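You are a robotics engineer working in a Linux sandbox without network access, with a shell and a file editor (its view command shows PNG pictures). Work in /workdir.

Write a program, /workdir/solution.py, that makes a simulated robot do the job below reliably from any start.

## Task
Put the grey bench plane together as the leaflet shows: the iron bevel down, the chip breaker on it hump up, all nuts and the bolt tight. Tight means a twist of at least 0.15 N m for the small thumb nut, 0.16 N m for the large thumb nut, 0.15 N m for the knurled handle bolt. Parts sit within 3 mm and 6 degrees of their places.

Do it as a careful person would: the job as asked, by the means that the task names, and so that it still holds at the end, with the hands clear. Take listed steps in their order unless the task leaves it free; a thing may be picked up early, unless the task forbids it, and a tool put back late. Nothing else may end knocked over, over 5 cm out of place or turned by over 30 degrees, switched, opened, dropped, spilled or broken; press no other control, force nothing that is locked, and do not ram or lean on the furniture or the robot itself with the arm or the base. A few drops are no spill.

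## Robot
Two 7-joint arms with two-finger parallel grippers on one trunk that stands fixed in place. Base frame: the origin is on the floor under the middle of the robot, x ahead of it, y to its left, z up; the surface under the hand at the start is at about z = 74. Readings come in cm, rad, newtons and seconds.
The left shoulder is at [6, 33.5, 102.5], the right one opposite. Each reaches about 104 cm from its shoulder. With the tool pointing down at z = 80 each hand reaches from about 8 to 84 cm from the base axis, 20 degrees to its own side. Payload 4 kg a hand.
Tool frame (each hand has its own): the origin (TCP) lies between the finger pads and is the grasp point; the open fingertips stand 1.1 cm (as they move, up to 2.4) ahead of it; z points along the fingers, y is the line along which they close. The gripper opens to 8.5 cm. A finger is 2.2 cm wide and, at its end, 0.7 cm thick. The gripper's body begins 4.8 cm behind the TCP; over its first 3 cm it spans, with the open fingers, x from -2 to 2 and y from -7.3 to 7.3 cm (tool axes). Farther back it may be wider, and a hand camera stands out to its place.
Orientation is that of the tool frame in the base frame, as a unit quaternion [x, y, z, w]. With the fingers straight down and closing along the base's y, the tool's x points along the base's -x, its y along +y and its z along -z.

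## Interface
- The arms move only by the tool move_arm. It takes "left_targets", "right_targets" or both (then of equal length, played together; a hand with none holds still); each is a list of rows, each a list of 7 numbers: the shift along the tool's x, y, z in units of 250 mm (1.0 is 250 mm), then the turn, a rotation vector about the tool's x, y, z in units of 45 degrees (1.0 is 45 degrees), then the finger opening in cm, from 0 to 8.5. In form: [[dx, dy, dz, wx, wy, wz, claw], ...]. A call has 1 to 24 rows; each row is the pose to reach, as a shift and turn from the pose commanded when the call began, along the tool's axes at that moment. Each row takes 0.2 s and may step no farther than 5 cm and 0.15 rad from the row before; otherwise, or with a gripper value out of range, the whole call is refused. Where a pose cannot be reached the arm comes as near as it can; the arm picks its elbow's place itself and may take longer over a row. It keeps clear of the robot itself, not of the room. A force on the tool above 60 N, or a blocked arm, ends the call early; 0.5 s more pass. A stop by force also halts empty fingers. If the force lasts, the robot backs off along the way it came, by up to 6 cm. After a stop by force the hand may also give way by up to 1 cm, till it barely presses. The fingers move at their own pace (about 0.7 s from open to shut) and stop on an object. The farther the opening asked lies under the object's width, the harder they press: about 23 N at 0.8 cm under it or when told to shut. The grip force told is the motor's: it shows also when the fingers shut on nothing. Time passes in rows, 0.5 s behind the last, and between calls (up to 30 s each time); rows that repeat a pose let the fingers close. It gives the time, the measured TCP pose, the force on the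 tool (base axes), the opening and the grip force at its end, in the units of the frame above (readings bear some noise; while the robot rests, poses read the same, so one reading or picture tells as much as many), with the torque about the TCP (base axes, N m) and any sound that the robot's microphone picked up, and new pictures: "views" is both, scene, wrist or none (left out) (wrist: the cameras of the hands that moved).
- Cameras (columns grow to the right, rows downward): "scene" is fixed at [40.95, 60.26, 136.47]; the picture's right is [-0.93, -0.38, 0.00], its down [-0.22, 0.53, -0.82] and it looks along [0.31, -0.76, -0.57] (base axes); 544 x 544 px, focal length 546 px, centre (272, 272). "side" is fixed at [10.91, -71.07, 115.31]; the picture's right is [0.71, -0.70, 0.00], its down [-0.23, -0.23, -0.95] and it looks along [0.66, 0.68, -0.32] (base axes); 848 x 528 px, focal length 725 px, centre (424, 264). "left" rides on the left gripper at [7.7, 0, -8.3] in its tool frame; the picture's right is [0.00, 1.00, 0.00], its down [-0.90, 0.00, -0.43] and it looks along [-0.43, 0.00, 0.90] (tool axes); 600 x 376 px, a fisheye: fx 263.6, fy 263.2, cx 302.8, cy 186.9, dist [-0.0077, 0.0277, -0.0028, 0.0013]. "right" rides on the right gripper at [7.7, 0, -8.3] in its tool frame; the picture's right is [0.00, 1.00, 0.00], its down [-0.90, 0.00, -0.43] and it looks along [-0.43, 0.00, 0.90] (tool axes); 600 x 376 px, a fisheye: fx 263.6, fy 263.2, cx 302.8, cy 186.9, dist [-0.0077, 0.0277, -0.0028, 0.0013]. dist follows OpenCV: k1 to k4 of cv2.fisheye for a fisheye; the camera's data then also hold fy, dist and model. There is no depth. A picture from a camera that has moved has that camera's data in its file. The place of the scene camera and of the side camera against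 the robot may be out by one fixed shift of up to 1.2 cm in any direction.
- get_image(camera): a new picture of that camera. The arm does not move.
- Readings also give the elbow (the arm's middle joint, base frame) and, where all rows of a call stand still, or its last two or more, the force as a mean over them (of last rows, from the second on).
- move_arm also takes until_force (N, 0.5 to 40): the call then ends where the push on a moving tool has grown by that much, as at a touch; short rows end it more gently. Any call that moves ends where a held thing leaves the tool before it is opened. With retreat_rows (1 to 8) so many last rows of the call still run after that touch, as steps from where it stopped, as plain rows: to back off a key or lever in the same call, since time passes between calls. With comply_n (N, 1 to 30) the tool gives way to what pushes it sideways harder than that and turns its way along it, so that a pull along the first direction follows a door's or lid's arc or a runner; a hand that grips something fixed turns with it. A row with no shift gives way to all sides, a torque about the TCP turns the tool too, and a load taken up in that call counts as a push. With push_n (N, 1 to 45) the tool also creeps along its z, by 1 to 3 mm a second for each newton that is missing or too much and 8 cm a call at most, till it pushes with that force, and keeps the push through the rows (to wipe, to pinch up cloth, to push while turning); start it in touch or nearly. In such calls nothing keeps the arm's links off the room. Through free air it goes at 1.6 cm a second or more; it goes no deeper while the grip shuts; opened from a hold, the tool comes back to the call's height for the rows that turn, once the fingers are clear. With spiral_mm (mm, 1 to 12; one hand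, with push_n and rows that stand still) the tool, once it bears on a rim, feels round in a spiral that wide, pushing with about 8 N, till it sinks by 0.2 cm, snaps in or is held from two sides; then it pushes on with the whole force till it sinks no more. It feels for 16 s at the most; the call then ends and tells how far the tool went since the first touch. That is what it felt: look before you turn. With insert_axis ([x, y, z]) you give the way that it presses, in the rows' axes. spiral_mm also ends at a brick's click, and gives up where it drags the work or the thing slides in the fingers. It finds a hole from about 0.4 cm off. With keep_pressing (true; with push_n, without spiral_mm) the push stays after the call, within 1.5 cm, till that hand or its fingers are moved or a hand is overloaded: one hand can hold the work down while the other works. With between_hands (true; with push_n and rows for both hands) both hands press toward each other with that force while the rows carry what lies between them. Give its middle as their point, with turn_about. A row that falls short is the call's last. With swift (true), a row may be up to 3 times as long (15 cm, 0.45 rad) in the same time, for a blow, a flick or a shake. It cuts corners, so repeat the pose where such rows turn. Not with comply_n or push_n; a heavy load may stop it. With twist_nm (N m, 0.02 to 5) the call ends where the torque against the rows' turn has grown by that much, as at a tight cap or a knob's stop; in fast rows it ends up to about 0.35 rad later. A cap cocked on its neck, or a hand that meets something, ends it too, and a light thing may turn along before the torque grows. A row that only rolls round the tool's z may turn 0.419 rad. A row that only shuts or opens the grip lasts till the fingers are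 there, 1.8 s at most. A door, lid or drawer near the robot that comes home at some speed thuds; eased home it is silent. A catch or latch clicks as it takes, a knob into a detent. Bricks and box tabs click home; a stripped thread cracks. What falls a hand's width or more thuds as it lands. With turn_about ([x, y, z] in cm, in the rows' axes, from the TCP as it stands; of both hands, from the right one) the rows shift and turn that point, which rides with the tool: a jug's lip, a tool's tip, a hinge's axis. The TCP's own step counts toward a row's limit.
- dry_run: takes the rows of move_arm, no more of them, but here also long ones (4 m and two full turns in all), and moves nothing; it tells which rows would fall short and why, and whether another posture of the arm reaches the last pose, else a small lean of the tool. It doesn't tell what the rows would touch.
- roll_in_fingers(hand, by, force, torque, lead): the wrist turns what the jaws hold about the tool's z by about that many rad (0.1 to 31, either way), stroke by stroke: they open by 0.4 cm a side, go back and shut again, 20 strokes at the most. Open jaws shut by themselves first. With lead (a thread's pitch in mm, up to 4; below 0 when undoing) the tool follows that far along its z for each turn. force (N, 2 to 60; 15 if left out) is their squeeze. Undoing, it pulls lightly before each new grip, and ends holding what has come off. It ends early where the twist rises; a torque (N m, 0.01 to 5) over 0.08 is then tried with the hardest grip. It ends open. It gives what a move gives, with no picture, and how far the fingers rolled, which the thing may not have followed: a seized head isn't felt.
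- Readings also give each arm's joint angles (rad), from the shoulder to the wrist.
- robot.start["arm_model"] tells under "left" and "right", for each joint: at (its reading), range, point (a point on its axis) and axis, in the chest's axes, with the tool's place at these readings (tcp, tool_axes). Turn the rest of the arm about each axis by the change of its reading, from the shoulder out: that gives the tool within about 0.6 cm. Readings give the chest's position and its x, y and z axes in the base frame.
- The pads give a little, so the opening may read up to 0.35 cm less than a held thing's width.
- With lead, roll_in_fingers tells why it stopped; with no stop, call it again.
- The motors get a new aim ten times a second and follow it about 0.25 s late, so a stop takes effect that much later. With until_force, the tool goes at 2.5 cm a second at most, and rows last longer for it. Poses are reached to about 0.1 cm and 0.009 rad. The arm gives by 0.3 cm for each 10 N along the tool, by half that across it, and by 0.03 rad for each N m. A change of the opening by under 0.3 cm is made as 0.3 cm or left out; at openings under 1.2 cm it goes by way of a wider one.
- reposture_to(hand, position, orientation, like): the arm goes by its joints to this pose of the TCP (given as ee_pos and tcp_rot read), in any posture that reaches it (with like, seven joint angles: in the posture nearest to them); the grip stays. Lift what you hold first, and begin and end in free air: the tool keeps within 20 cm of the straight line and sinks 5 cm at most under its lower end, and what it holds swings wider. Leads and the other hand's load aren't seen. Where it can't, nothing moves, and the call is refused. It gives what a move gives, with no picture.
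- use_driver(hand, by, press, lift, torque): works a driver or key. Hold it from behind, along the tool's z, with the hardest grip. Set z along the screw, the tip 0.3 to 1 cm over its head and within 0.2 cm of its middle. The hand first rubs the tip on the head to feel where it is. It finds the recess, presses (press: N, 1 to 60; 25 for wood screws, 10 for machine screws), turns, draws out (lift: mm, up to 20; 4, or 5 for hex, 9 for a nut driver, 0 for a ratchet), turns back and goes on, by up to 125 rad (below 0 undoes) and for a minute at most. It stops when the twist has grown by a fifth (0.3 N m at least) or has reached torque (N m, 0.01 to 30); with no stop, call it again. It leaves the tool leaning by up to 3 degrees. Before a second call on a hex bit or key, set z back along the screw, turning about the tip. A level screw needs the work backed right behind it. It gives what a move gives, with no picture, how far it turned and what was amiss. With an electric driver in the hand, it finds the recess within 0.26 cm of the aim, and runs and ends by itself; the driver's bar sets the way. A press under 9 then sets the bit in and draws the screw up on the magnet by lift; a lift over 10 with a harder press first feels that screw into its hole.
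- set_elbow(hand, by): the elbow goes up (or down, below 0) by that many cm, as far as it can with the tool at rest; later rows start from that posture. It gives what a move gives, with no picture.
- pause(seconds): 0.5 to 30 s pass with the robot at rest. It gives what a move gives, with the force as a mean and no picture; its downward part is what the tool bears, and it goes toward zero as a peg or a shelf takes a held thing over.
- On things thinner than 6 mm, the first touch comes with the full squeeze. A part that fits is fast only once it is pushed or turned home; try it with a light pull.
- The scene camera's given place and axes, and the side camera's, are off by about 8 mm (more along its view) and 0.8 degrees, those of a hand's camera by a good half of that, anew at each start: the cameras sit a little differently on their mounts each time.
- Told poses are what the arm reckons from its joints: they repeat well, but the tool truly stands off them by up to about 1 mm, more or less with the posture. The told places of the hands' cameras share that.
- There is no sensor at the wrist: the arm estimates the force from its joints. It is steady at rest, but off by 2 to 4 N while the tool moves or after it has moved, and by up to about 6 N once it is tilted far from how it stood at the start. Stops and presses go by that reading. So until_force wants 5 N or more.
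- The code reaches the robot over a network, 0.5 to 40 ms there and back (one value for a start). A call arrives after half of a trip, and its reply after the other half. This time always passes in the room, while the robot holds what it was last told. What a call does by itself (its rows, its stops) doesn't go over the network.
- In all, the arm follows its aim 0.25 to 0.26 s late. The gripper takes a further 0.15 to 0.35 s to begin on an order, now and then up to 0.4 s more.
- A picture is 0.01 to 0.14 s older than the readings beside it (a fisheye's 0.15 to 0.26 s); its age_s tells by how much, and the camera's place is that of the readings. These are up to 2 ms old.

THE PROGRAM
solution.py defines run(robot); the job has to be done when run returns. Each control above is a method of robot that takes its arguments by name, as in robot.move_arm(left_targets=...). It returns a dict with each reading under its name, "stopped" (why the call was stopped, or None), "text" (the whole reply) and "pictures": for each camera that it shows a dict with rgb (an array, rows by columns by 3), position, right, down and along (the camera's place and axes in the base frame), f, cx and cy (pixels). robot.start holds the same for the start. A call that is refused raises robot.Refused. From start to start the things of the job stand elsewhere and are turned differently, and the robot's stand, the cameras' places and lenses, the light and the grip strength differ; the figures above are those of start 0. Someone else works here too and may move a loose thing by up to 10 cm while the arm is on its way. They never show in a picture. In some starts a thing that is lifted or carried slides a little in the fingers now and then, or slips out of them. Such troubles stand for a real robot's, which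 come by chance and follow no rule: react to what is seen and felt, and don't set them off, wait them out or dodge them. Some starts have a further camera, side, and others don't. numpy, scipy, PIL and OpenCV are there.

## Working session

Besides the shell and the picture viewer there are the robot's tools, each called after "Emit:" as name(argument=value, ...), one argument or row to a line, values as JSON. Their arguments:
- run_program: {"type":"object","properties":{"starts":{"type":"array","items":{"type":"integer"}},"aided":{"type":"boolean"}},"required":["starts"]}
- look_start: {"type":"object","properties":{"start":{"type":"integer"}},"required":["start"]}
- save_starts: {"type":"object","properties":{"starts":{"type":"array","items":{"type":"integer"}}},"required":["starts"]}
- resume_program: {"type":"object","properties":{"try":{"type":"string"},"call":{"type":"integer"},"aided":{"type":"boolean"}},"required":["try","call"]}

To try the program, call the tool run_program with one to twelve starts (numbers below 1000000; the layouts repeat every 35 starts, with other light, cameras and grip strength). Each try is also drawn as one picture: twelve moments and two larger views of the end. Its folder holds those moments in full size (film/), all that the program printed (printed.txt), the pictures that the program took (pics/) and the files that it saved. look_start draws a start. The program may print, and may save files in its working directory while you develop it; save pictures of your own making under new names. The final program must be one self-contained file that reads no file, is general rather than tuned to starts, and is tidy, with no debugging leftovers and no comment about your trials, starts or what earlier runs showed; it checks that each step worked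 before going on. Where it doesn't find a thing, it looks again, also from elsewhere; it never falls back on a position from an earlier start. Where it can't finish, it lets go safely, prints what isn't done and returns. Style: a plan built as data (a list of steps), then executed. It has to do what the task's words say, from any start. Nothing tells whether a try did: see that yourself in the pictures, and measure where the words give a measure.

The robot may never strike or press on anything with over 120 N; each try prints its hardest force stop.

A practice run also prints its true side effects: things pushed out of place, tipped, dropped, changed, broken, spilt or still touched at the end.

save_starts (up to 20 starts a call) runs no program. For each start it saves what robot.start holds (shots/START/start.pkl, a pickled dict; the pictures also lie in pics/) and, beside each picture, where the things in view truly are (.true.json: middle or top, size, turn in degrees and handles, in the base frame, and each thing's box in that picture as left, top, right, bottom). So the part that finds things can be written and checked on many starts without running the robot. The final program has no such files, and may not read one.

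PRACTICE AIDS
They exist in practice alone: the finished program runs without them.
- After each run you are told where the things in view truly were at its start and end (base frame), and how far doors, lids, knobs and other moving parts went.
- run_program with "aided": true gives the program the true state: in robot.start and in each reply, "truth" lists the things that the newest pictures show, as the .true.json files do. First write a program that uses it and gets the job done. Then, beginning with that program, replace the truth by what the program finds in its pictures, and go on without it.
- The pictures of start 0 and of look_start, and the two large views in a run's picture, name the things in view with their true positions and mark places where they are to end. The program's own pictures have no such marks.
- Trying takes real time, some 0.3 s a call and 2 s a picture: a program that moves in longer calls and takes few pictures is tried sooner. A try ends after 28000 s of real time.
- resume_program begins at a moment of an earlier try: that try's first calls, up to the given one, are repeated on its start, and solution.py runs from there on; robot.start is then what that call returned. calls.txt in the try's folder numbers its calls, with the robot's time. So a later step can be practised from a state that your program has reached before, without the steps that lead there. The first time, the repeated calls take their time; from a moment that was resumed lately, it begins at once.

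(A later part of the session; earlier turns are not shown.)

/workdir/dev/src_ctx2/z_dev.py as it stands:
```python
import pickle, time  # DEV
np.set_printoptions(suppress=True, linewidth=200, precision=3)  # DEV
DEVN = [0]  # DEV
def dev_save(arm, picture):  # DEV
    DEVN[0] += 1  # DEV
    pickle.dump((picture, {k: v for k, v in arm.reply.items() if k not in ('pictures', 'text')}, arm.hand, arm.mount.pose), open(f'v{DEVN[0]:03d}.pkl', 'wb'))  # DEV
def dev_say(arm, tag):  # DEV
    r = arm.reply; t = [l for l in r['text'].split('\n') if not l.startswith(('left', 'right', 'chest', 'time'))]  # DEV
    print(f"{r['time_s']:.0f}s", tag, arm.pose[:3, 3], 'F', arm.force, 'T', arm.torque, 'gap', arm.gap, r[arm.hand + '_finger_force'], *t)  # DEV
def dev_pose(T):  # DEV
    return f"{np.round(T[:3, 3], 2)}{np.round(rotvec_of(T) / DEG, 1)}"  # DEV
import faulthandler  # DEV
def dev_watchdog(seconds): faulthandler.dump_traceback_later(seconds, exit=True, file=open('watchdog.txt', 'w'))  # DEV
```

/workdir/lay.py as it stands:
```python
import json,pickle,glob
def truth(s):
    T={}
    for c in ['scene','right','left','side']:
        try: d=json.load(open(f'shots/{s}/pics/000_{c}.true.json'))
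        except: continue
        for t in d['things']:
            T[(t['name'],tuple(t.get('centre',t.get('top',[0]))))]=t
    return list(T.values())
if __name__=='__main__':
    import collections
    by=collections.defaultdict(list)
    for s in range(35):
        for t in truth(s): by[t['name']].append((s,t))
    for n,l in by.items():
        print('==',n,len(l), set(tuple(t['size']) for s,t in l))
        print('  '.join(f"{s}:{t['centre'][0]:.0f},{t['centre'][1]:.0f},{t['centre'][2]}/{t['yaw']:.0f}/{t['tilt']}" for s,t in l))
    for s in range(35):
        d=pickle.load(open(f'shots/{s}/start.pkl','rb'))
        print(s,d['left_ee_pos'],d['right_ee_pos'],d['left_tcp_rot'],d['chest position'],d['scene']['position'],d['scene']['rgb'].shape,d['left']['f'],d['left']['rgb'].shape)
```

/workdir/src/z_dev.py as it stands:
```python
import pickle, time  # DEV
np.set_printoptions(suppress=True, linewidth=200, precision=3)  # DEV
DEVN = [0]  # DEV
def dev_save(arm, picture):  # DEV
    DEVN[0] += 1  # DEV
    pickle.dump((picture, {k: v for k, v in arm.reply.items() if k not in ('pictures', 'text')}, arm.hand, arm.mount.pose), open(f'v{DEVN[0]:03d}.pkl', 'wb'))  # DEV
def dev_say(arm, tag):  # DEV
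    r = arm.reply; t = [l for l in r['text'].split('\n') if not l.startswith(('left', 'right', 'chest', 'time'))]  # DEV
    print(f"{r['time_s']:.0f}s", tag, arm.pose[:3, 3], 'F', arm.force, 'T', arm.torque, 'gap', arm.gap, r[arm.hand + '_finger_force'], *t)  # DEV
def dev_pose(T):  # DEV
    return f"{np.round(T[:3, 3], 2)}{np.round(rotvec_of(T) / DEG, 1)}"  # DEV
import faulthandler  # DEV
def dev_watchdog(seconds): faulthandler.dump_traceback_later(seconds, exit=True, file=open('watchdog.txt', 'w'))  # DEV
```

```bash
cd /workdir && cat src/f_search.py
```

```text
# ------------------------------------------------------------ finding things

WORKSPACE = (24, -60), (100, 54)


def lattice(low, high, cell):
    """Points that fill a box, indexed by z, x and y."""
    z, x, y = np.mgrid[low[2]:high[2]:cell, low[0]:high[0]:cell, low[1]:high[1]:cell]
    return np.stack([x, y, z], -1)


def tones(view):
    """Per pixel, on a log scale: red over green, green over blue, and lightness."""
    red, green, blue = np.moveaxis(np.log(view.image + 4), 2, 0)
    return np.stack([red - green, green - blue, green], 2)


def learn_wood(views):
    """Note the bench's colour as one camera sees it: the usual colour in front of the robot."""
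    ahead = lattice((45, -35, BENCH), (80, 30, BENCH + 1), 1)
    seen = []
    for view in views:
        pixels = view.project(ahead)
        seen.append(sample(tones(view), pixels)[view.shows(pixels)])
    views[0].mount.wood = np.median(np.concatenate(seen), 0)


def colours(view):
    """Per pixel: how far it is grey, brass, brown, or anything other than the bench."""
    if view.colours is None:
        red, yellow, light = np.moveaxis(tones(view) - view.mount.wood, 2, 0)
        brown = ramp(red - 0.45 * yellow, 0.09, 0.18) * ramp(light, -0.05, -0.3)
        grey = ramp(-red - yellow, 0.15, 0.35) * ramp(yellow, -0.02, -0.12)
        brass = ramp(yellow - 1.8 * red, 0.13, 0.27) * (1 - grey * ramp(light, 0.3, 0.1))
        other = np.maximum.reduce([grey, brass, brown, ramp(light, -0.8, -1.2)])
        view.colours = cv2.morphologyEx(np.float32(np.stack([grey, brass, brown, other], 2)),
                                        cv2.MORPH_CLOSE, np.ones((3, 3)))
    return view.colours


def clearest(views, part, count=5):
    """The nearest of the views that show most of a part."""
    def clarity(view):
        shown = view.shows(view.project(apply(part.pose, part.shape.skin[::3])))
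        return shown.mean() / norm(view.pose[:3, 3] - part.middle)
    return sorted(views, key=clarity)[-count:]


def colour_match(views, part, known):
    """How well a part's silhouettes agree with the patches of its colour, up to 1."""
    wrong, total = 0, 1
    for view in views:
        rim = int(np.clip(0.8 * view.lens["f"] / norm(view.pose[:3, 3] - part.middle), 2, 20))
        inside = view.silhouette(part)
        counted = cv2.dilate(inside, np.ones((2 * rim + 1,) * 2, np.uint8)) & view.usable
        for other in known:
            if norm(other.middle - part.middle) < other.shape.radius + part.shape.radius + 3:
                counted &= ~view.silhouette(other, 1)
        classes, inside = colours(view)[counted > 0], inside[counted > 0] > 0
        own, other = classes[:, part.shape.colour], classes[:, OTHER]
        wrong += np.sum(1 - (0.4 * own + 0.6 * other)[inside]) + np.sum(own[~inside])
        total += min(inside.sum(), (~inside).sum())
    return (total - 1 - wrong) / total


def alike(kind, a, b):
    """Whether two poses of a kind are close enough to lead to the same fit."""
    change = inverse(a) @ b
    angle = np.arccos(np.clip(change[2, 2], -1, 1)) if kind.round else norm(rotvec_of(change))
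    return angle < 0.5 and norm(apply(change, kind.middle) - kind.middle) < 1 + kind.radius / 4


def template(kind, stance):
    """Points on a part that lies in a stance, and points that fringe it when seen from above."""
    chance, skin = np.random.default_rng(0), apply(stance, kind.skin)
    fringe = chance.choice(skin, 4000) + chance.normal(0, (1, 1, 0), (4000, 3))
    distance, nearest = cKDTree(skin[:, :2]).query(fringe[:, :2], 4)
    fringe[:, 2] = skin[nearest, 2].max(1)
    return chance.choice(skin, 100), fringe[np.abs(distance[:, 0] - 0.8) < 0.3][:100]


class Scan:
    """What colour the views agree on, voxel by voxel, over a patch of the bench."""

    CELL = 0.4

    def __init__(self, views, low, high, height=19.0):
        self.views, self.low = views, np.array([*low, BENCH])
        self.grid = lattice(self.low, (*high, BENCH + height), self.CELL)
        weights = np.full(self.grid.shape[:3], 0.01)
        total = weights[..., None] * (np.arange(4) == OTHER)
        for view, (level, points) in itertools.product(views, enumerate(self.grid)):
            pixels = view.project(points)
            weight = view.shows(pixels) * np.abs(unit(view.pose[:3, 3] - points)[..., 2]) ** 3
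            total[level] += sample(colours(view), pixels) * weight[..., None]
            weights[level] += weight
        self.colours = np.float32(np.moveaxis(total, 3, 0) / weights)
        self.broad = ndimage.grey_opening(self.colours[OTHER, 0], 27, mode="nearest") > 0.5

    def cells(self, points):
        return np.rint((points - self.low) / self.CELL).astype(int)[..., [2, 0, 1]]

    def footprint(self, part):
        mask = np.zeros(self.colours.shape[2:], np.uint8)
        for slab in part.shape.slabs:
            cells = self.cells(apply(part.pose, slab))[:, :0:-1].astype(np.int32)
            cv2.fillConvexPoly(mask, cv2.convexHull(cells), 1)
        return ndimage.maximum_filter(mask, 3) > 0

    def field(self, kind, known):
        """A kind's colour, less that of known parts and of things too broad to be parts."""
        spoken_for = np.any([self.broad, *map(self.footprint, known)], 0)
        return (0.8 * self.colours[kind.colour] ** 2 + 0.2 * self.colours[OTHER] ** 2) * ~spoken_for

    def guesses(self, kind, field, count=60):
        """The likeliest poses of a kind that rests on the bench or on its stand."""
        border = int(2 * kind.radius / self.CELL) + 6
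        padded, (rows, columns) = np.pad(field, border), field.shape[1:]

        def mean_at(points):
            cells = self.cells(points) + border
            return sum(padded[z, x:x + rows, y:y + columns] for z, x, y in cells) / len(cells)

        found, chosen = [], []
        for stance in kind.stances:
            inside, fringe = template(kind, stance)
            yaws = 1 if kind.round and abs(stance[2, 2]) > 0.99 else int(8 + 4 * kind.radius)
            for yaw in np.linspace(0, 2 * np.pi, yaws, False):
                pose = shift(*self.low) @ turn(Z * yaw)
                score = mean_at(apply(pose, inside)) - 1.3 * mean_at(apply(pose, fringe))
                peaks = np.argwhere((score == ndimage.maximum_filter(score, 9)) & (score > 0.1))
                found += [(score[x, y], shift(x * self.CELL, y * self.CELL) @ pose @ stance)
                          for x, y in peaks[np.argsort(-score[tuple(peaks.T)])[:4 + 16 // yaws]]]
        for _, pose in sorted(found, key=lambda entry: -entry[0]):
            if len(chosen) < count and not any(alike(kind, pose, other) for other in chosen):
                chosen.append(pose)
        return chosen

    def propped(self, kind, field, pose):
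        """A guess lifted and tilted into the colour, for a part that leans on something."""
        chance, limit = np.random.default_rng(0), np.array(field.shape) - 1
        skin = chance.choice(kind.skin, 200)

        def merit(trial):
            points = apply(trial, skin)
            inside = field[tuple(np.clip(self.cells(points), 0, limit).T)]
            return np.mean(inside * (points[:, 2] > BENCH - 0.2))

        for scale in np.geomspace(1, 0.15, 15):
            steps = chance.normal(0, scale * np.repeat([0.6, 0.2], 3), (30, 6))
            middle = apply(pose, kind.middle)
            pose = max([pose, *(shift(*s[:3]) @ about(middle, s[3:]) @ pose for s in steps)],
                       key=merit)
        return pose

    def find(self, kind, known, near):
        """The best match for a kind among the things not yet known, or None."""
        def likeness(part):
            return colour_match(clearest(self.views, part), part, known) - 0.003 * norm(
                part.middle[:2] - near[:2])

        def fitted(pose, spread):
            part = Part(kind, pose)
            views = clearest(self.views, part)
            fit(views, [part], {part: (shift(*part.middle), spread)}, [6, 3, 2, 1.5], known)
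            support = edge_support(views, part, known)
            return support + likeness(part), support, part

        same = [part for part in known if part.shape.colour == kind.colour]
        field = self.field(kind, same)
        guesses = sorted((Part(kind, pose) for pose in self.guesses(kind, field)), key=likeness)
        fits = [fitted(guess.pose, RESTING) for guess in guesses[-8:]]
        for guess in guesses[-4:]:
            merit, support, part = fitted(self.propped(kind, field, guess.pose), LOOSE)
            fits.append((merit - 0.12, support, part))
        self.fits = fits  # DEV
        merit, support, part = max(fits, key=lambda entry: entry[0], default=(0, 0, None))
        print(f"   find {merit:.2f} {support:.2f}", part and dev_pose(part.pose))  # DEV
        return part.pose if support > 0.45 and merit > 0.8 else None


def calibrate(views):
    """Fit the cameras' mounts to the plane's body; False if it does not show."""
    scan = Scan(views, *WORKSPACE, height=8)
    guesses = [Part(BODY, pose) for pose in scan.guesses(BODY, scan.field(BODY, []))]
    guesses.sort(key=lambda guess: -colour_match(clearest(views, guess), guess, []))
    mounts = {view.mount: (None, CAMERA) for view in views}
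    for body in [guess for guess in guesses if guess.pose[2, 2] > 0.9][:8]:
        fit(views, [body], {body: (body.pose, RESTING), **mounts}, [12, 8, 5, 3, 2, 1.5])
        print("   calibrate", edge_support(views, body), *[dev_pose(m.pose) for m in mounts])  # DEV
        if edge_support(views, body) > 0.6:
            return True
        for mount in mounts:
            mount.pose = np.eye(4)
    return False


class Ground:
    """What stands on the bench besides the parts, and where the bench is bare."""

    BOARD, BLOCK, LEAFLET = 0.9, 4.9, 27.0

    def __init__(self, scan, parts):
        floor, other = scan.grid[0], scan.colours[OTHER]
        ours = np.any([np.zeros_like(scan.broad), *map(scan.footprint, parts)], 0)
        away = ndimage.distance_transform_edt(~ours) * scan.CELL
        top = self.bench_top(other[0] < 0.3)
        filled = np.cumprod(other > 0.75, 0) | (scan.colours[BRASS] > 0.7)
        heights = np.max(filled * (scan.grid[..., 2] - BENCH), 0)
        depth = ndimage.maximum_filter1d(np.cumsum(scan.broad & top, 0), 17, 1) * scan.CELL
        heights = np.where(scan.broad, np.minimum(1 + 2.8 * depth, self.LEAFLET), heights)
        heights[ndimage.binary_dilation(scan.broad, iterations=3) & ~scan.broad] = 0
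        heights = np.maximum(heights * (away > 1), self.BOARD * self.stands(scan, top & (away > 1)))
        for part in parts:
            if part.shape is BOLT and part.pose[2, 2] > 0.9:
                heights[norm(floor[..., :2] - part.pose[:2, 3], axis=2) < 3] = self.BLOCK
        solid = np.arange(0, self.LEAFLET, scan.CELL)[:, None, None] < heights * top
        cells = np.argwhere(solid & ~ndimage.binary_erosion(solid))
        cells = cells[(cells[:, 0] > 0) & (cells.sum(1) % 2 == 0)]
        self.points = cells[:, [1, 2, 0]] * scan.CELL + scan.low
        self.taken = floor[~top | (heights > 0)][:, :2]
        self.heights = heights * top - ~top  # DEV

    @staticmethod
    def bench_top(wood):
        """The rectangle round the largest stretch of wood."""
        labels = ndimage.label(ndimage.binary_opening(wood, iterations=2))[0]
        cells = np.argwhere(labels == np.bincount(labels[labels > 0]).argmax())
        corners = cv2.boxPoints(cv2.minAreaRect(np.float32(cells[:, ::-1])))
        mask = cv2.fillConvexPoly(np.zeros(wood.shape, np.uint8), np.int32(np.rint(corners)), 1)
        return cv2.erode(mask, np.ones((7, 7), np.uint8)) > 0

    @staticmethod
    def stands(scan, region):
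        """Where outlines other than the seams between planks give wooden stands away."""
        total, weights = 0, 0.05
        for view in scan.views:
            smooth = cv2.GaussianBlur(tones(view), (0, 0), 0.8) * np.float32([3, 3, 1])
            edges = norm(cv2.morphologyEx(smooth, cv2.MORPH_GRADIENT, np.ones((3, 3))), axis=2)
            pixels = view.project(scan.grid[1])
            weight = view.shows(pixels) * unit(view.pose[:3, 3] - scan.grid[1])[..., 2] ** 3
            total += weight * sample(cv2.dilate(edges, np.ones((3, 3))), pixels).clip(0, 0.25)
            weights += weight
        edges = total / weights
        grain = ndimage.percentile_filter(edges, 25, (1, 91))
        outlines = region & (edges > np.maximum(0.175, 0.1 + 0.6 * grain))
        return ndimage.binary_opening(ndimage.grey_closing(outlines, 9), np.ones((7, 7))) & region
```

```bash
cd /workdir; cat dev/off.py; cat dev/x0.py; cat /tmp/t3.py
```

```text
# offline helpers
import glob,sys
sys.path.insert(0,'/workdir')
for f in sorted(glob.glob('/workdir/src/[a-z]_*.py')): exec(compile(open(f).read(),f,'exec'))
from lay import truth
def at(x,y,z,yaw): return shift(x,y,z)@turn(Z*yaw*DEG)
def from_truth(truth):
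    P={}
    for t in truth:
        x,y,z=t['centre']; n=t['name']; w=t['yaw']; f=t['foot_top_z'][0]
        if 'body' in n: P['body']=Part(BODY,at(x,y,74,w))
        elif 'frog' in n: P['frog']=Part(FROG,at(x,y,z-1.2,w)@shift(4.6))
        elif 'plane handle' in n: P['handle']=Part(HANDLE,at(x,y,f,w)@shift(-.1))
        elif 'iron' in n: P['iron']=Part(IRON,at(x,y,f,w)@shift(-2.3))
        elif 'blued' in n: P['breaker']=Part(BREAKER,at(x,y,f,w)@shift(-.28))
        elif 'lever cap' in n: P['cap']=Part(CAP,at(x,y,f,w)@shift(-.2))
        elif 'ring' in n: P['ring']=Part(RING,at(x,y,f,0))
        elif 'plane knob' in n: P['knob']=Part(KNOB,at(x,y,f,0))
        elif 'bolt' in n: P['bolt']=Part(BOLT,at(x,y,f,0))
        elif 'large' in n: P['large']=Part(LARGE_NUT,at(x,y,f,0))
        elif 'small' in n: P['nut2' if 'nut1' in P else 'nut1']=Part(SMALL_NUT,at(x,y,f,0))
    return P
SH=dict(body=BODY,frog=FROG,handle=HANDLE,iron=IRON,breaker=BREAKER,cap=CAP,ring=RING,knob=KNOB,bolt=BOLT,large=LARGE_NUT,nut1=SMALL_NUT,nut2=SMALL_NUT)
class FA:
    def __init__(s): s.mount=Mount(); s.load=None; s.first=True
def V(run,n,A,load=None):
    d=f'{run:03d}_*' if isinstance(run,int) else run
    p,r,h,m=pickle.load(open(glob.glob(f'/workdir/runs/{d}/v{n:03d}.pkl')[0],'rb'))[:4]
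    if isinstance(A,dict): A=A[h]
    A.pose=shift(*r[h+'_ee_pos'])@turn(Rotation.from_quat(r[h+'_tcp_rot']).as_rotvec()); A.gap=r[h+'_finger_gap']; A.load=load; A.hand=h
    if A.first: A.mount.pose=m; A.first=False
    return View(p,A)
def survey_views(s):
    A=dict(left=FA(),right=FA()); vs=[V(f'017_start{s}',n,A) for n in (1,2,3,4,5,6,8,9,10,11,12,13)]
    for a in A.values(): a.mount.pose=np.eye(4)
    learn_wood(vs[:6]); learn_wood(vs[6:]); return A,vs
def ov(v,parts,others=(),k=3,pad=10):
    os_=outlines([v],parts,others)
    if not os_: return np.zeros((10,10,3),np.uint8)
    px=np.vstack([o.view.project(apply(o.part.pose,o.points)) for o in os_])
    lo=np.maximum(px.min(0)-pad,0).astype(int); hi=(px.max(0)+pad).astype(int)
    im=cv2.resize((255*(v.lens['rgb'][lo[1]:hi[1],lo[0]:hi[0],::-1]/255)**.7).astype(np.uint8),None,fx=k,fy=k,interpolation=cv2.INTER_CUBIC)
    for o in os_:
        m,t,_=o.match(1.5)
        for q,mm,tt in zip(o.view.project(apply(o.part.pose,o.points)),m,t): cv2.circle(im,tuple(np.rint((q-lo+.5)*k-.5).astype(int)),1,(0,255,0) if tt>.3 and abs(mm)<1.2 else (0,0,255),-1)
    return im
def tile(ims,W=1650):
    rows=[[]]
    for im in ims:
        if rows[-1] and sum(i.shape[1] for i in rows[-1])+im.shape[1]>W: rows.append([])
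        rows[-1].append(im)
    R=[np.hstack([np.pad(i,((0,max(j.shape[0] for j in r)-i.shape[0]),(0,0),(0,0))) for i in r]) for r in rows]
    w=max(r.shape[1] for r in R)
    cv2.imwrite('/tmp/a.png',np.vstack([np.pad(r,((0,0),(0,w-r.shape[1]),(0,0))) for r in R]))
def at(x,y,z,yaw): return shift(x,y,z)@turn(Z*yaw*DEG)
def from_truth(truth):
    P={}
    for t in truth:
        x,y,z=t['centre']; n=t['name']; w=t['yaw']; f=t['foot_top_z'][0]
        if 'body' in n: P['body']=Part(BODY,at(x,y,74,w))
        elif 'frog' in n: P['frog']=Part(FROG,at(x,y,z-1.2,w)@shift(4.6))
        elif 'plane handle' in n: P['handle']=Part(HANDLE,at(x,y,f,w)@shift(-.1))
        elif 'iron' in n: P['iron']=Part(IRON,at(x,y,f,w)@shift(-2.3))
        elif 'blued' in n: P['breaker']=Part(BREAKER,at(x,y,f,w)@shift(-.28))
        elif 'lever cap' in n: P['cap']=Part(CAP,at(x,y,f,w)@shift(-.2))
        elif 'ring' in n: P['ring']=Part(RING,at(x,y,f,0))
        elif 'plane knob' in n: P['knob']=Part(KNOB,at(x,y,f,0))
        elif 'bolt' in n: P['bolt']=Part(BOLT,at(x,y,f,0))
        elif 'large' in n: P['large']=Part(LARGE_NUT,at(x,y,f,0))
        elif 'small' in n: P['nut2' if 'nut1' in P else 'nut1']=Part(SMALL_NUT,at(x,y,f,0))
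    return P
def overlay(v,parts,others=(),k=2,name=None):
    os_=outlines([v],parts,others)
    im=cv2.resize((255*(v.lens['rgb'][...,::-1]/255)**.7).astype(np.uint8),None,fx=k,fy=k,interpolation=cv2.INTER_CUBIC)
    for o in os_:
        m,t,_=o.match(1.5)
        for q,mm,tt in zip(v.project(apply(o.part.pose,o.points)),m,t):
            cv2.circle(im,tuple(np.rint((q+.5)*k-.5).astype(int)),1,(0,255,0) if tt>.3 and abs(mm)<1.2 else (0,0,255),-1)
    cv2.imwrite(f'o{DEVN[0]:03d}.jpg',im)
def tr(robot,arm,*keys):
    r=robot.get_image(camera=arm.hand)
    for t in r.get('truth') or []:
        if any(k in t['name'] for k in keys): print('  T',{k:v for k,v in t.items() if k not in('size','box')})
FLAT=np.array([1,1,.03,1e-3,1e-3,.1]); MOUNT=np.array([.5,.5,.7,.01,.01,.01])
def yawed(a): return turn(Z*a*DEG)@DOWN
def over(A,goal,z=100):
    if A.aim[2,3]<z: A.line(shift(z=z-A.aim[2,3])@A.aim)
    A.line(shift(z=max(0,z-goal[2,3]))@goal); A.line(goal)
def calibrate(A,P):
    b=P['body']; vs=[]; c=b.pose[:3,3]; az=np.degrees(np.arctan2(*(c-A.shoulder)[1::-1]))
    for a,z in ((-90,100),(0,92),(90,100)):
        A.line(shift(*c[:2]-8*unit(c-A.shoulder)[:2],z)@yawed(az+a)); vs.append(A.look())
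    fit(vs,[b],{b:(b.pose,FLAT),A.mount:(None,MOUNT)},[16,10,6,3,2,1.5],P.values())
    print('mount',dev_pose(A.mount.pose),dev_pose(b.pose),edge_support(vs,b,P.values())); overlay(vs[-1],[b])
def park(A): over(A,shift(32,52*A.side,106)@DOWN)
def pick(A,P,n,G,w,open_=None,up=8):
    p=P[n]; vs=[]; A.claw=open_ or min(8.5,w+2.5); tool=lambda: p.pose@G@shift(z=-fingertip(w))
    over(A,tool()@shift(z=-12)); vs.append(A.look())
    sp=np.array([1,1,.005,.005,.005,.1 if n in('frog','handle','iron','breaker','cap') else 1e-4])
    fit(vs,[p],{p:(p.pose,sp)},[8,4,2,1.5],P.values()); print(n,dev_pose(p.pose),edge_support(vs,p,P.values()))
    A.line(tool()@shift(z=-4.5)); vs.append(A.look())
    fit(vs,[p],{p:(p.pose,sp)},[4,2,1.5],P.values()); print(n,dev_pose(p.pose),edge_support(vs,p,P.values())); overlay(vs[-1],[p])
    A.line(tool(),1); dev_say(A,'at'); A.grip(0); dev_say(A,'grip'); p.ride_on(A); assert abs(A.gap-w)<.5
    A.line(shift(z=up)@A.aim,1.5); dev_say(A,'lift')
def hover(A,P,n,base,seat,h,z=100,extra=()):
    p=P[n]; b=P[base]; rnd=n not in('frog','handle','iron','breaker','cap')
    def goal(): return b.pose@seat@shift(z=h)@inverse(p.place)
    if n in('iron','breaker','cap'):
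        over(A,goal()@shift(0,7,-2),z); vs=[A.look()]; A.line(goal()@shift(0,-7,-2)); vs.append(A.look()); B=P['body']; ob=b.pose
        fit(vs,[B,b],{B:(shift(*(b.pose@seat)[:3,3]),np.array([.2,.2,.1,.003,.003,.02])),b:(b.pose,np.array([.1,.1,.003,.001,.001,.02])*(1 if n=='iron' else .01))},[6,3,2,1.5],P.values()); overlay(vs[1],[B,b,p],P.values())
        print('side',dev_pose(inverse(ob)@b.pose),dev_pose(b.place),edge_support(vs,b,P.values())); A.line(goal()@shift(z=-2)); A.line(goal())
    elif z: over(A,goal(),z)
    else: A.line(goal(),1)
    for i in range(4):
        v=A.look(); old=p.place; ob=b.pose; B=P['body']
        on=[q for q in P.values() if B in q.lineage() and q.shape in (BODY,FROG) or q is b]
        fr={p:(p.pose,np.array([.2,.1,.04,.01,.02,1e-4 if rnd else .01])),B:(shift(*(b.pose@seat)[:3,3]),np.array([.2,.2,.1,.003,.003,.02]))}
        if b is not B: fr[b]=(b.pose,np.array([.1,.1,.003,.001,.001,.02]))
        fit([v],[p,*on],fr,[6,3,2,1.5],P.values()); overlay(v,[p,*on],P.values())
        e=inverse(b.pose@seat@shift(z=h))@p.pose
        print('hover err',dev_pose(e),'dheld',dev_pose(inverse(old)@p.place),'dbase',dev_pose(inverse(ob)@b.pose),round(edge_support([v],p,P.values()),2),round(edge_support([v],b,P.values()),2))
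        if norm(e[:2,3])<.07 and norm(rotvec_of(e))<.012: break
        A.line(goal()@inverse(A.pose)@A.aim,1)
def save(name,L,R,P):
    pickle.dump((L.mount.pose,R.mount.pose,{k:(p.place,getattr(p.carrier,'hand',None) or next((j for j in P if P[j] is p.carrier),None)) for k,p in P.items()}),open(name+'.pkl','wb')); print('SAVED',name,max(L.reply['time_s'],R.reply['time_s']))
SH=dict(body=BODY,frog=FROG,handle=HANDLE,iron=IRON,breaker=BREAKER,cap=CAP,ring=RING,knob=KNOB,bolt=BOLT,large=LARGE_NUT,nut1=SMALL_NUT,nut2=SMALL_NUT)
def restore(robot,blob):
    L=Arm(robot,'left'); R=Arm(robot,'right'); L.mount.pose,R.mount.pose,d=pickle.loads(blob)
    P={k:Part(SH[k],rigid(v[0])) for k,v in d.items()}
    for k,v in d.items():
        P[k].carrier={'left':L,'right':R,None:None,**P}[v[1]]
    for A in (L,R): A.claw=0 if robot.start[A.hand+'_finger_force']>5 else min(8.5,A.gap)
    return L,R,P
def down(A,P,n,base,seat,open_,up=6,extra=.3):
    p=P[n]; S=P[base].pose@seat; h=(inverse(S)@p.pose)[2,3]
    A.line(shift(*-S[:3,2]*(h+extra))@A.aim,max(.2,(h+extra)/23),until_force=6); dev_say(A,n+' down'); print('   rest',dev_pose(inverse(S)@p.pose))
    if open_:
        p.ride_on(P[base]); A.grip(open_); A.line(A.aim@shift(z=-up)); p.place=seat; v=A.look(); overlay(v,[p,P[base]],P.values())
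def screw(A,P,n,w,a,turns,keys):
    c=A.pose; k=int(2*a/.4)+1; z=0; tot=0; P[n].ride_on(P['body'])
    def r(t): return c@shift(z=z)@turn(Z*t)
    def arc(p,q): return [r(t) for t in np.linspace(p,q,int(abs(q-p)/.4)+2)[1:]]
    def T():
        return [(t['centre'],t['yaw']) for t in A.robot.get_image(camera=A.hand)['truth'] if any(k in t['name'] for k in keys)]
    A.follow(arc(0,a)); tot=a; A.grip(w+.7); print(T())
    for claw in [w-.4]*int(turns*6.28/2/a)+[w-.6,0,0]:
        z=min(tot/6.28*.125,.5); A.follow(arc(a,-a)); A.grip(claw); A.follow(arc(-a,a)); t1=A.torque; f=A.force; A.grip(w+.7); tot+=2*a
        print(f'{tot/6.28:.1f} {claw:.1f} tq {(A.torque-t1)@A.pose[:3,2]:.2f}',f-A.force,T(),A.stopped or '')
    A.follow(arc(a,0)); A.look(); A.line(A.aim@shift(z=-4))
exec(open('/workdir/dev/off.py').read()); cv2.setNumThreads(1)
for S in map(int,sys.argv[1:]):
  A,vs=survey_views(S); T=from_truth(truth(S%35)); t0=time.time()
  import io,contextlib
  with contextlib.redirect_stdout(io.StringIO()): assert calibrate(vs)
  sc=Scan(vs,*WORKSPACE); P={}; out=[]
  for n in 'body frog iron breaker cap handle knob ring large nut1 nut2 bolt'.split():
    k=SH[n]
    with contextlib.redirect_stdout(io.StringIO()): p=sc.find(k,list(P.values()),P['iron' if n=='breaker' else 'body'].middle if P else np.array([58,0]))
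    def err(q): return min(norm(apply(q,k.middle)-t.middle) for t in T.values() if t.shape is k)
    m,s,q=max(sc.fits,key=lambda f:f[0]); out.append(f"{n}:{m:.1f}/{s:.2f}/{err(q.pose):.1f}"+('' if q.pose[2,2]>.99 else f'/z{q.pose[2,2]:.1f}')+('' if k.round or q.pose[:3,0]@T[n].pose[:3,0]>.9 else '/REV'))
    if p is not None: P[n]=Part(k,p)
  g=Ground(sc,list(P.values())); print(S,round(time.time()-t0),len(g.points),*out)
  pickle.dump(({n:p.pose for n,p in P.items()},[a.mount.pose for a in A.values()],g.__dict__),open(f'/workdir/dev/det{S}.pkl','wb'))
```

View /workdir/start0/pics/000_scene.png

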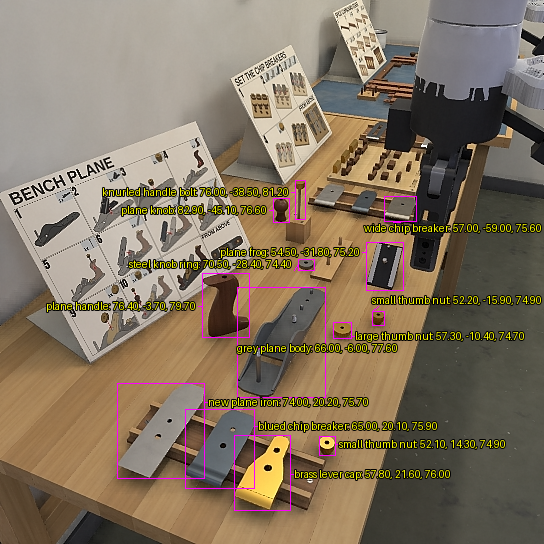

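```bash
cd /workdir && cat dev/mk.sh; ls dev runs; cat lay.py; python -c "
from lay import truth
for t in truth(0): print(t)
"; cat /tmp/t4.py
```

```text
#!/bin/bash
# usage: mk.sh exp.py [state.pkl]
cd /workdir; cat src/[a-e]_*.py src/z_dev.py dev/x0.py > solution.py
[ -n "$2" ] && python3 -c "print('BLOB=',repr(open('$2','rb').read()))" >> solution.py
cat $1 >> solution.py; python3 -m py_compile solution.py
dev:
base0.py
base1.py
det37.pkl
det50.pkl
det53.pkl
det54.pkl
det58.pkl
det62.pkl
det63.pkl
det68.pkl
det69.pkl
m1.pkl
m1.py
m2.py
m3.pkl
m3.py
m4.py
m5.py
m6.py
mk.sh
off.py
oldprims.py
rect.py
sf.py
src_ctx2
x0.py

runs:
003_start1
004_start5
005_start18
006_start30
007_start30
008_start3
009_start11
010_start11
011_start11
012_start11
013_start11
014_start11
015_start11
016_start11
017_start37
017_start49
017_start50
017_start53
017_start54
017_start58
017_start62
017_start63
017_start68
017_start69
018_start129
018_start164
018_start59
018_start94
019_start129
020_start164
021_start164
022_start129
023_start94
024_start164
import json,pickle,glob
def truth(s):
    T={}
    for c in ['scene','right','left','side']:
        try: d=json.load(open(f'shots/{s}/pics/000_{c}.true.json'))
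        except: continue
        for t in d['things']:
            T[(t['name'],tuple(t.get('centre',t.get('top',[0]))))]=t
    return list(T.values())
if __name__=='__main__':
    import collections
    by=collections.defaultdict(list)
    for s in range(35):
        for t in truth(s): by[t['name']].append((s,t))
    for n,l in by.items():
        print('==',n,len(l), set(tuple(t['size']) for s,t in l))
        print('  '.join(f"{s}:{t['centre'][0]:.0f},{t['centre'][1]:.0f},{t['centre'][2]}/{t['yaw']:.0f}/{t['tilt']}" for s,t in l))
    for s in range(35):
        d=pickle.load(open(f'shots/{s}/start.pkl','rb'))
        print(s,d['left_ee_pos'],d['right_ee_pos'],d['left_tcp_rot'],d['chest position'],d['scene']['position'],d['scene']['rgb'].shape,d['left']['f'],d['left']['rgb'].shape)
{'name': 'grey plane body', 'centre': [66.0, -6.0, 77.6], 'size': [29.6, 6.2, 7.2], 'yaw': -90.0, 'tilt': 0, 'foot_top_z': [74.0, 81.2], 'box': [300, 281, 476, 403]}
{'name': 'plane frog', 'centre': [54.5, -31.8, 75.2], 'size': [9.0, 5.2, 10.2], 'yaw': -90.0, 'tilt': 45, 'foot_top_z': [68.4, 82.0], 'box': [412, 417, 530, 520]}
{'name': 'plane handle', 'centre': [76.4, -3.7, 79.7], 'size': [7.6, 2.4, 11.4], 'yaw': 47.0, 'tilt': 0, 'foot_top_z': [74.0, 85.4], 'box': [417, 244, 435, 341]}
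{'name': 'new plane iron', 'centre': [74.0, 20.2, 75.7], 'size': [16.5, 5.1, 0.3], 'yaw': -90.0, 'tilt': 0, 'foot_top_z': [75.6, 75.9], 'box': [270, 263, 351, 296]}
{'name': 'blued chip breaker', 'centre': [65.0, 20.1, 75.9], 'size': [12.2, 5.1, 0.5], 'yaw': -90.0, 'tilt': 0, 'foot_top_z': [75.6, 76.1], 'box': [229, 278, 296, 308]}
{'name': 'brass lever cap', 'centre': [57.8, 21.6, 76.0], 'size': [10.4, 4.9, 0.9], 'yaw': -90.0, 'tilt': 0, 'foot_top_z': [75.6, 76.5], 'box': [184, 288, 240, 316]}
{'name': 'steel knob ring', 'centre': [70.5, -28.4, 74.4], 'size': [3.2, 3.2, 0.8], 'yaw': -61.0, 'tilt': 0, 'foot_top_z': [74.0, 74.8], 'box': [527, 395, 556, 415]}
{'name': 'plane knob', 'centre': [82.9, -45.1, 76.6], 'size': [3.5, 3.5, 5.2], 'yaw': 117.0, 'tilt': 0, 'foot_top_z': [74.0, 79.2], 'box': [721, 377, 758, 430]}
{'name': 'small thumb nut', 'centre': [52.1, 14.3, 74.9], 'size': [2.1, 2.1, 1.8], 'yaw': -97.0, 'tilt': 0, 'foot_top_z': [74.0, 75.8], 'box': [197, 326, 214, 343]}
{'name': 'knurled handle bolt', 'centre': [76.0, -38.5, 81.2], 'size': [2.2, 2.2, 13.2], 'yaw': -90.0, 'tilt': 0, 'foot_top_z': [74.6, 87.8], 'box': [649, 303, 672, 385]}
{'name': 'large thumb nut', 'centre': [57.3, -10.4, 74.7], 'size': [3.2, 3.2, 1.4], 'yaw': 170.0, 'tilt': 0, 'foot_top_z': [74.0, 75.4], 'box': [336, 375, 364, 395]}
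{'name': 'small thumb nut', 'centre': [52.2, -15.9, 74.9], 'size': [2.1, 2.1, 1.8], 'yaw': -52.0, 'tilt': 0, 'foot_top_z': [74.0, 75.8], 'box': [335, 407, 355, 430]}
{'name': 'wide chip breaker', 'centre': [57.0, -59.0, 75.6], 'size': [11.8, 5.7, 0.5], 'yaw': -90.0, 'tilt': 0, 'foot_top_z': [75.3, 75.8]}
exec(open('/workdir/dev/off.py').read())
ims=[]
for f in sorted(glob.glob('/workdir/dev/det*.pkl')):
    P,ms,g=pickle.load(open(f,'rb')); h=g['heights']
    im=cv2.applyColorMap((np.sqrt(h.clip(0)/27)*255).astype(np.uint8),cv2.COLORMAP_JET); im[h==0]=200; im[h<0]=60
    for n,p in P.items():
        c=np.rint((apply(p,SH[n].skin)[:,:2]-WORKSPACE[0])/.4).astype(int); im[c[:,0],c[:,1]]=(0,0,0)
    ims.append(cv2.resize(im[::-1,::-1],None,fx=1.6,fy=1.6,interpolation=cv2.INTER_NEAREST))
tile(ims,1400)
```

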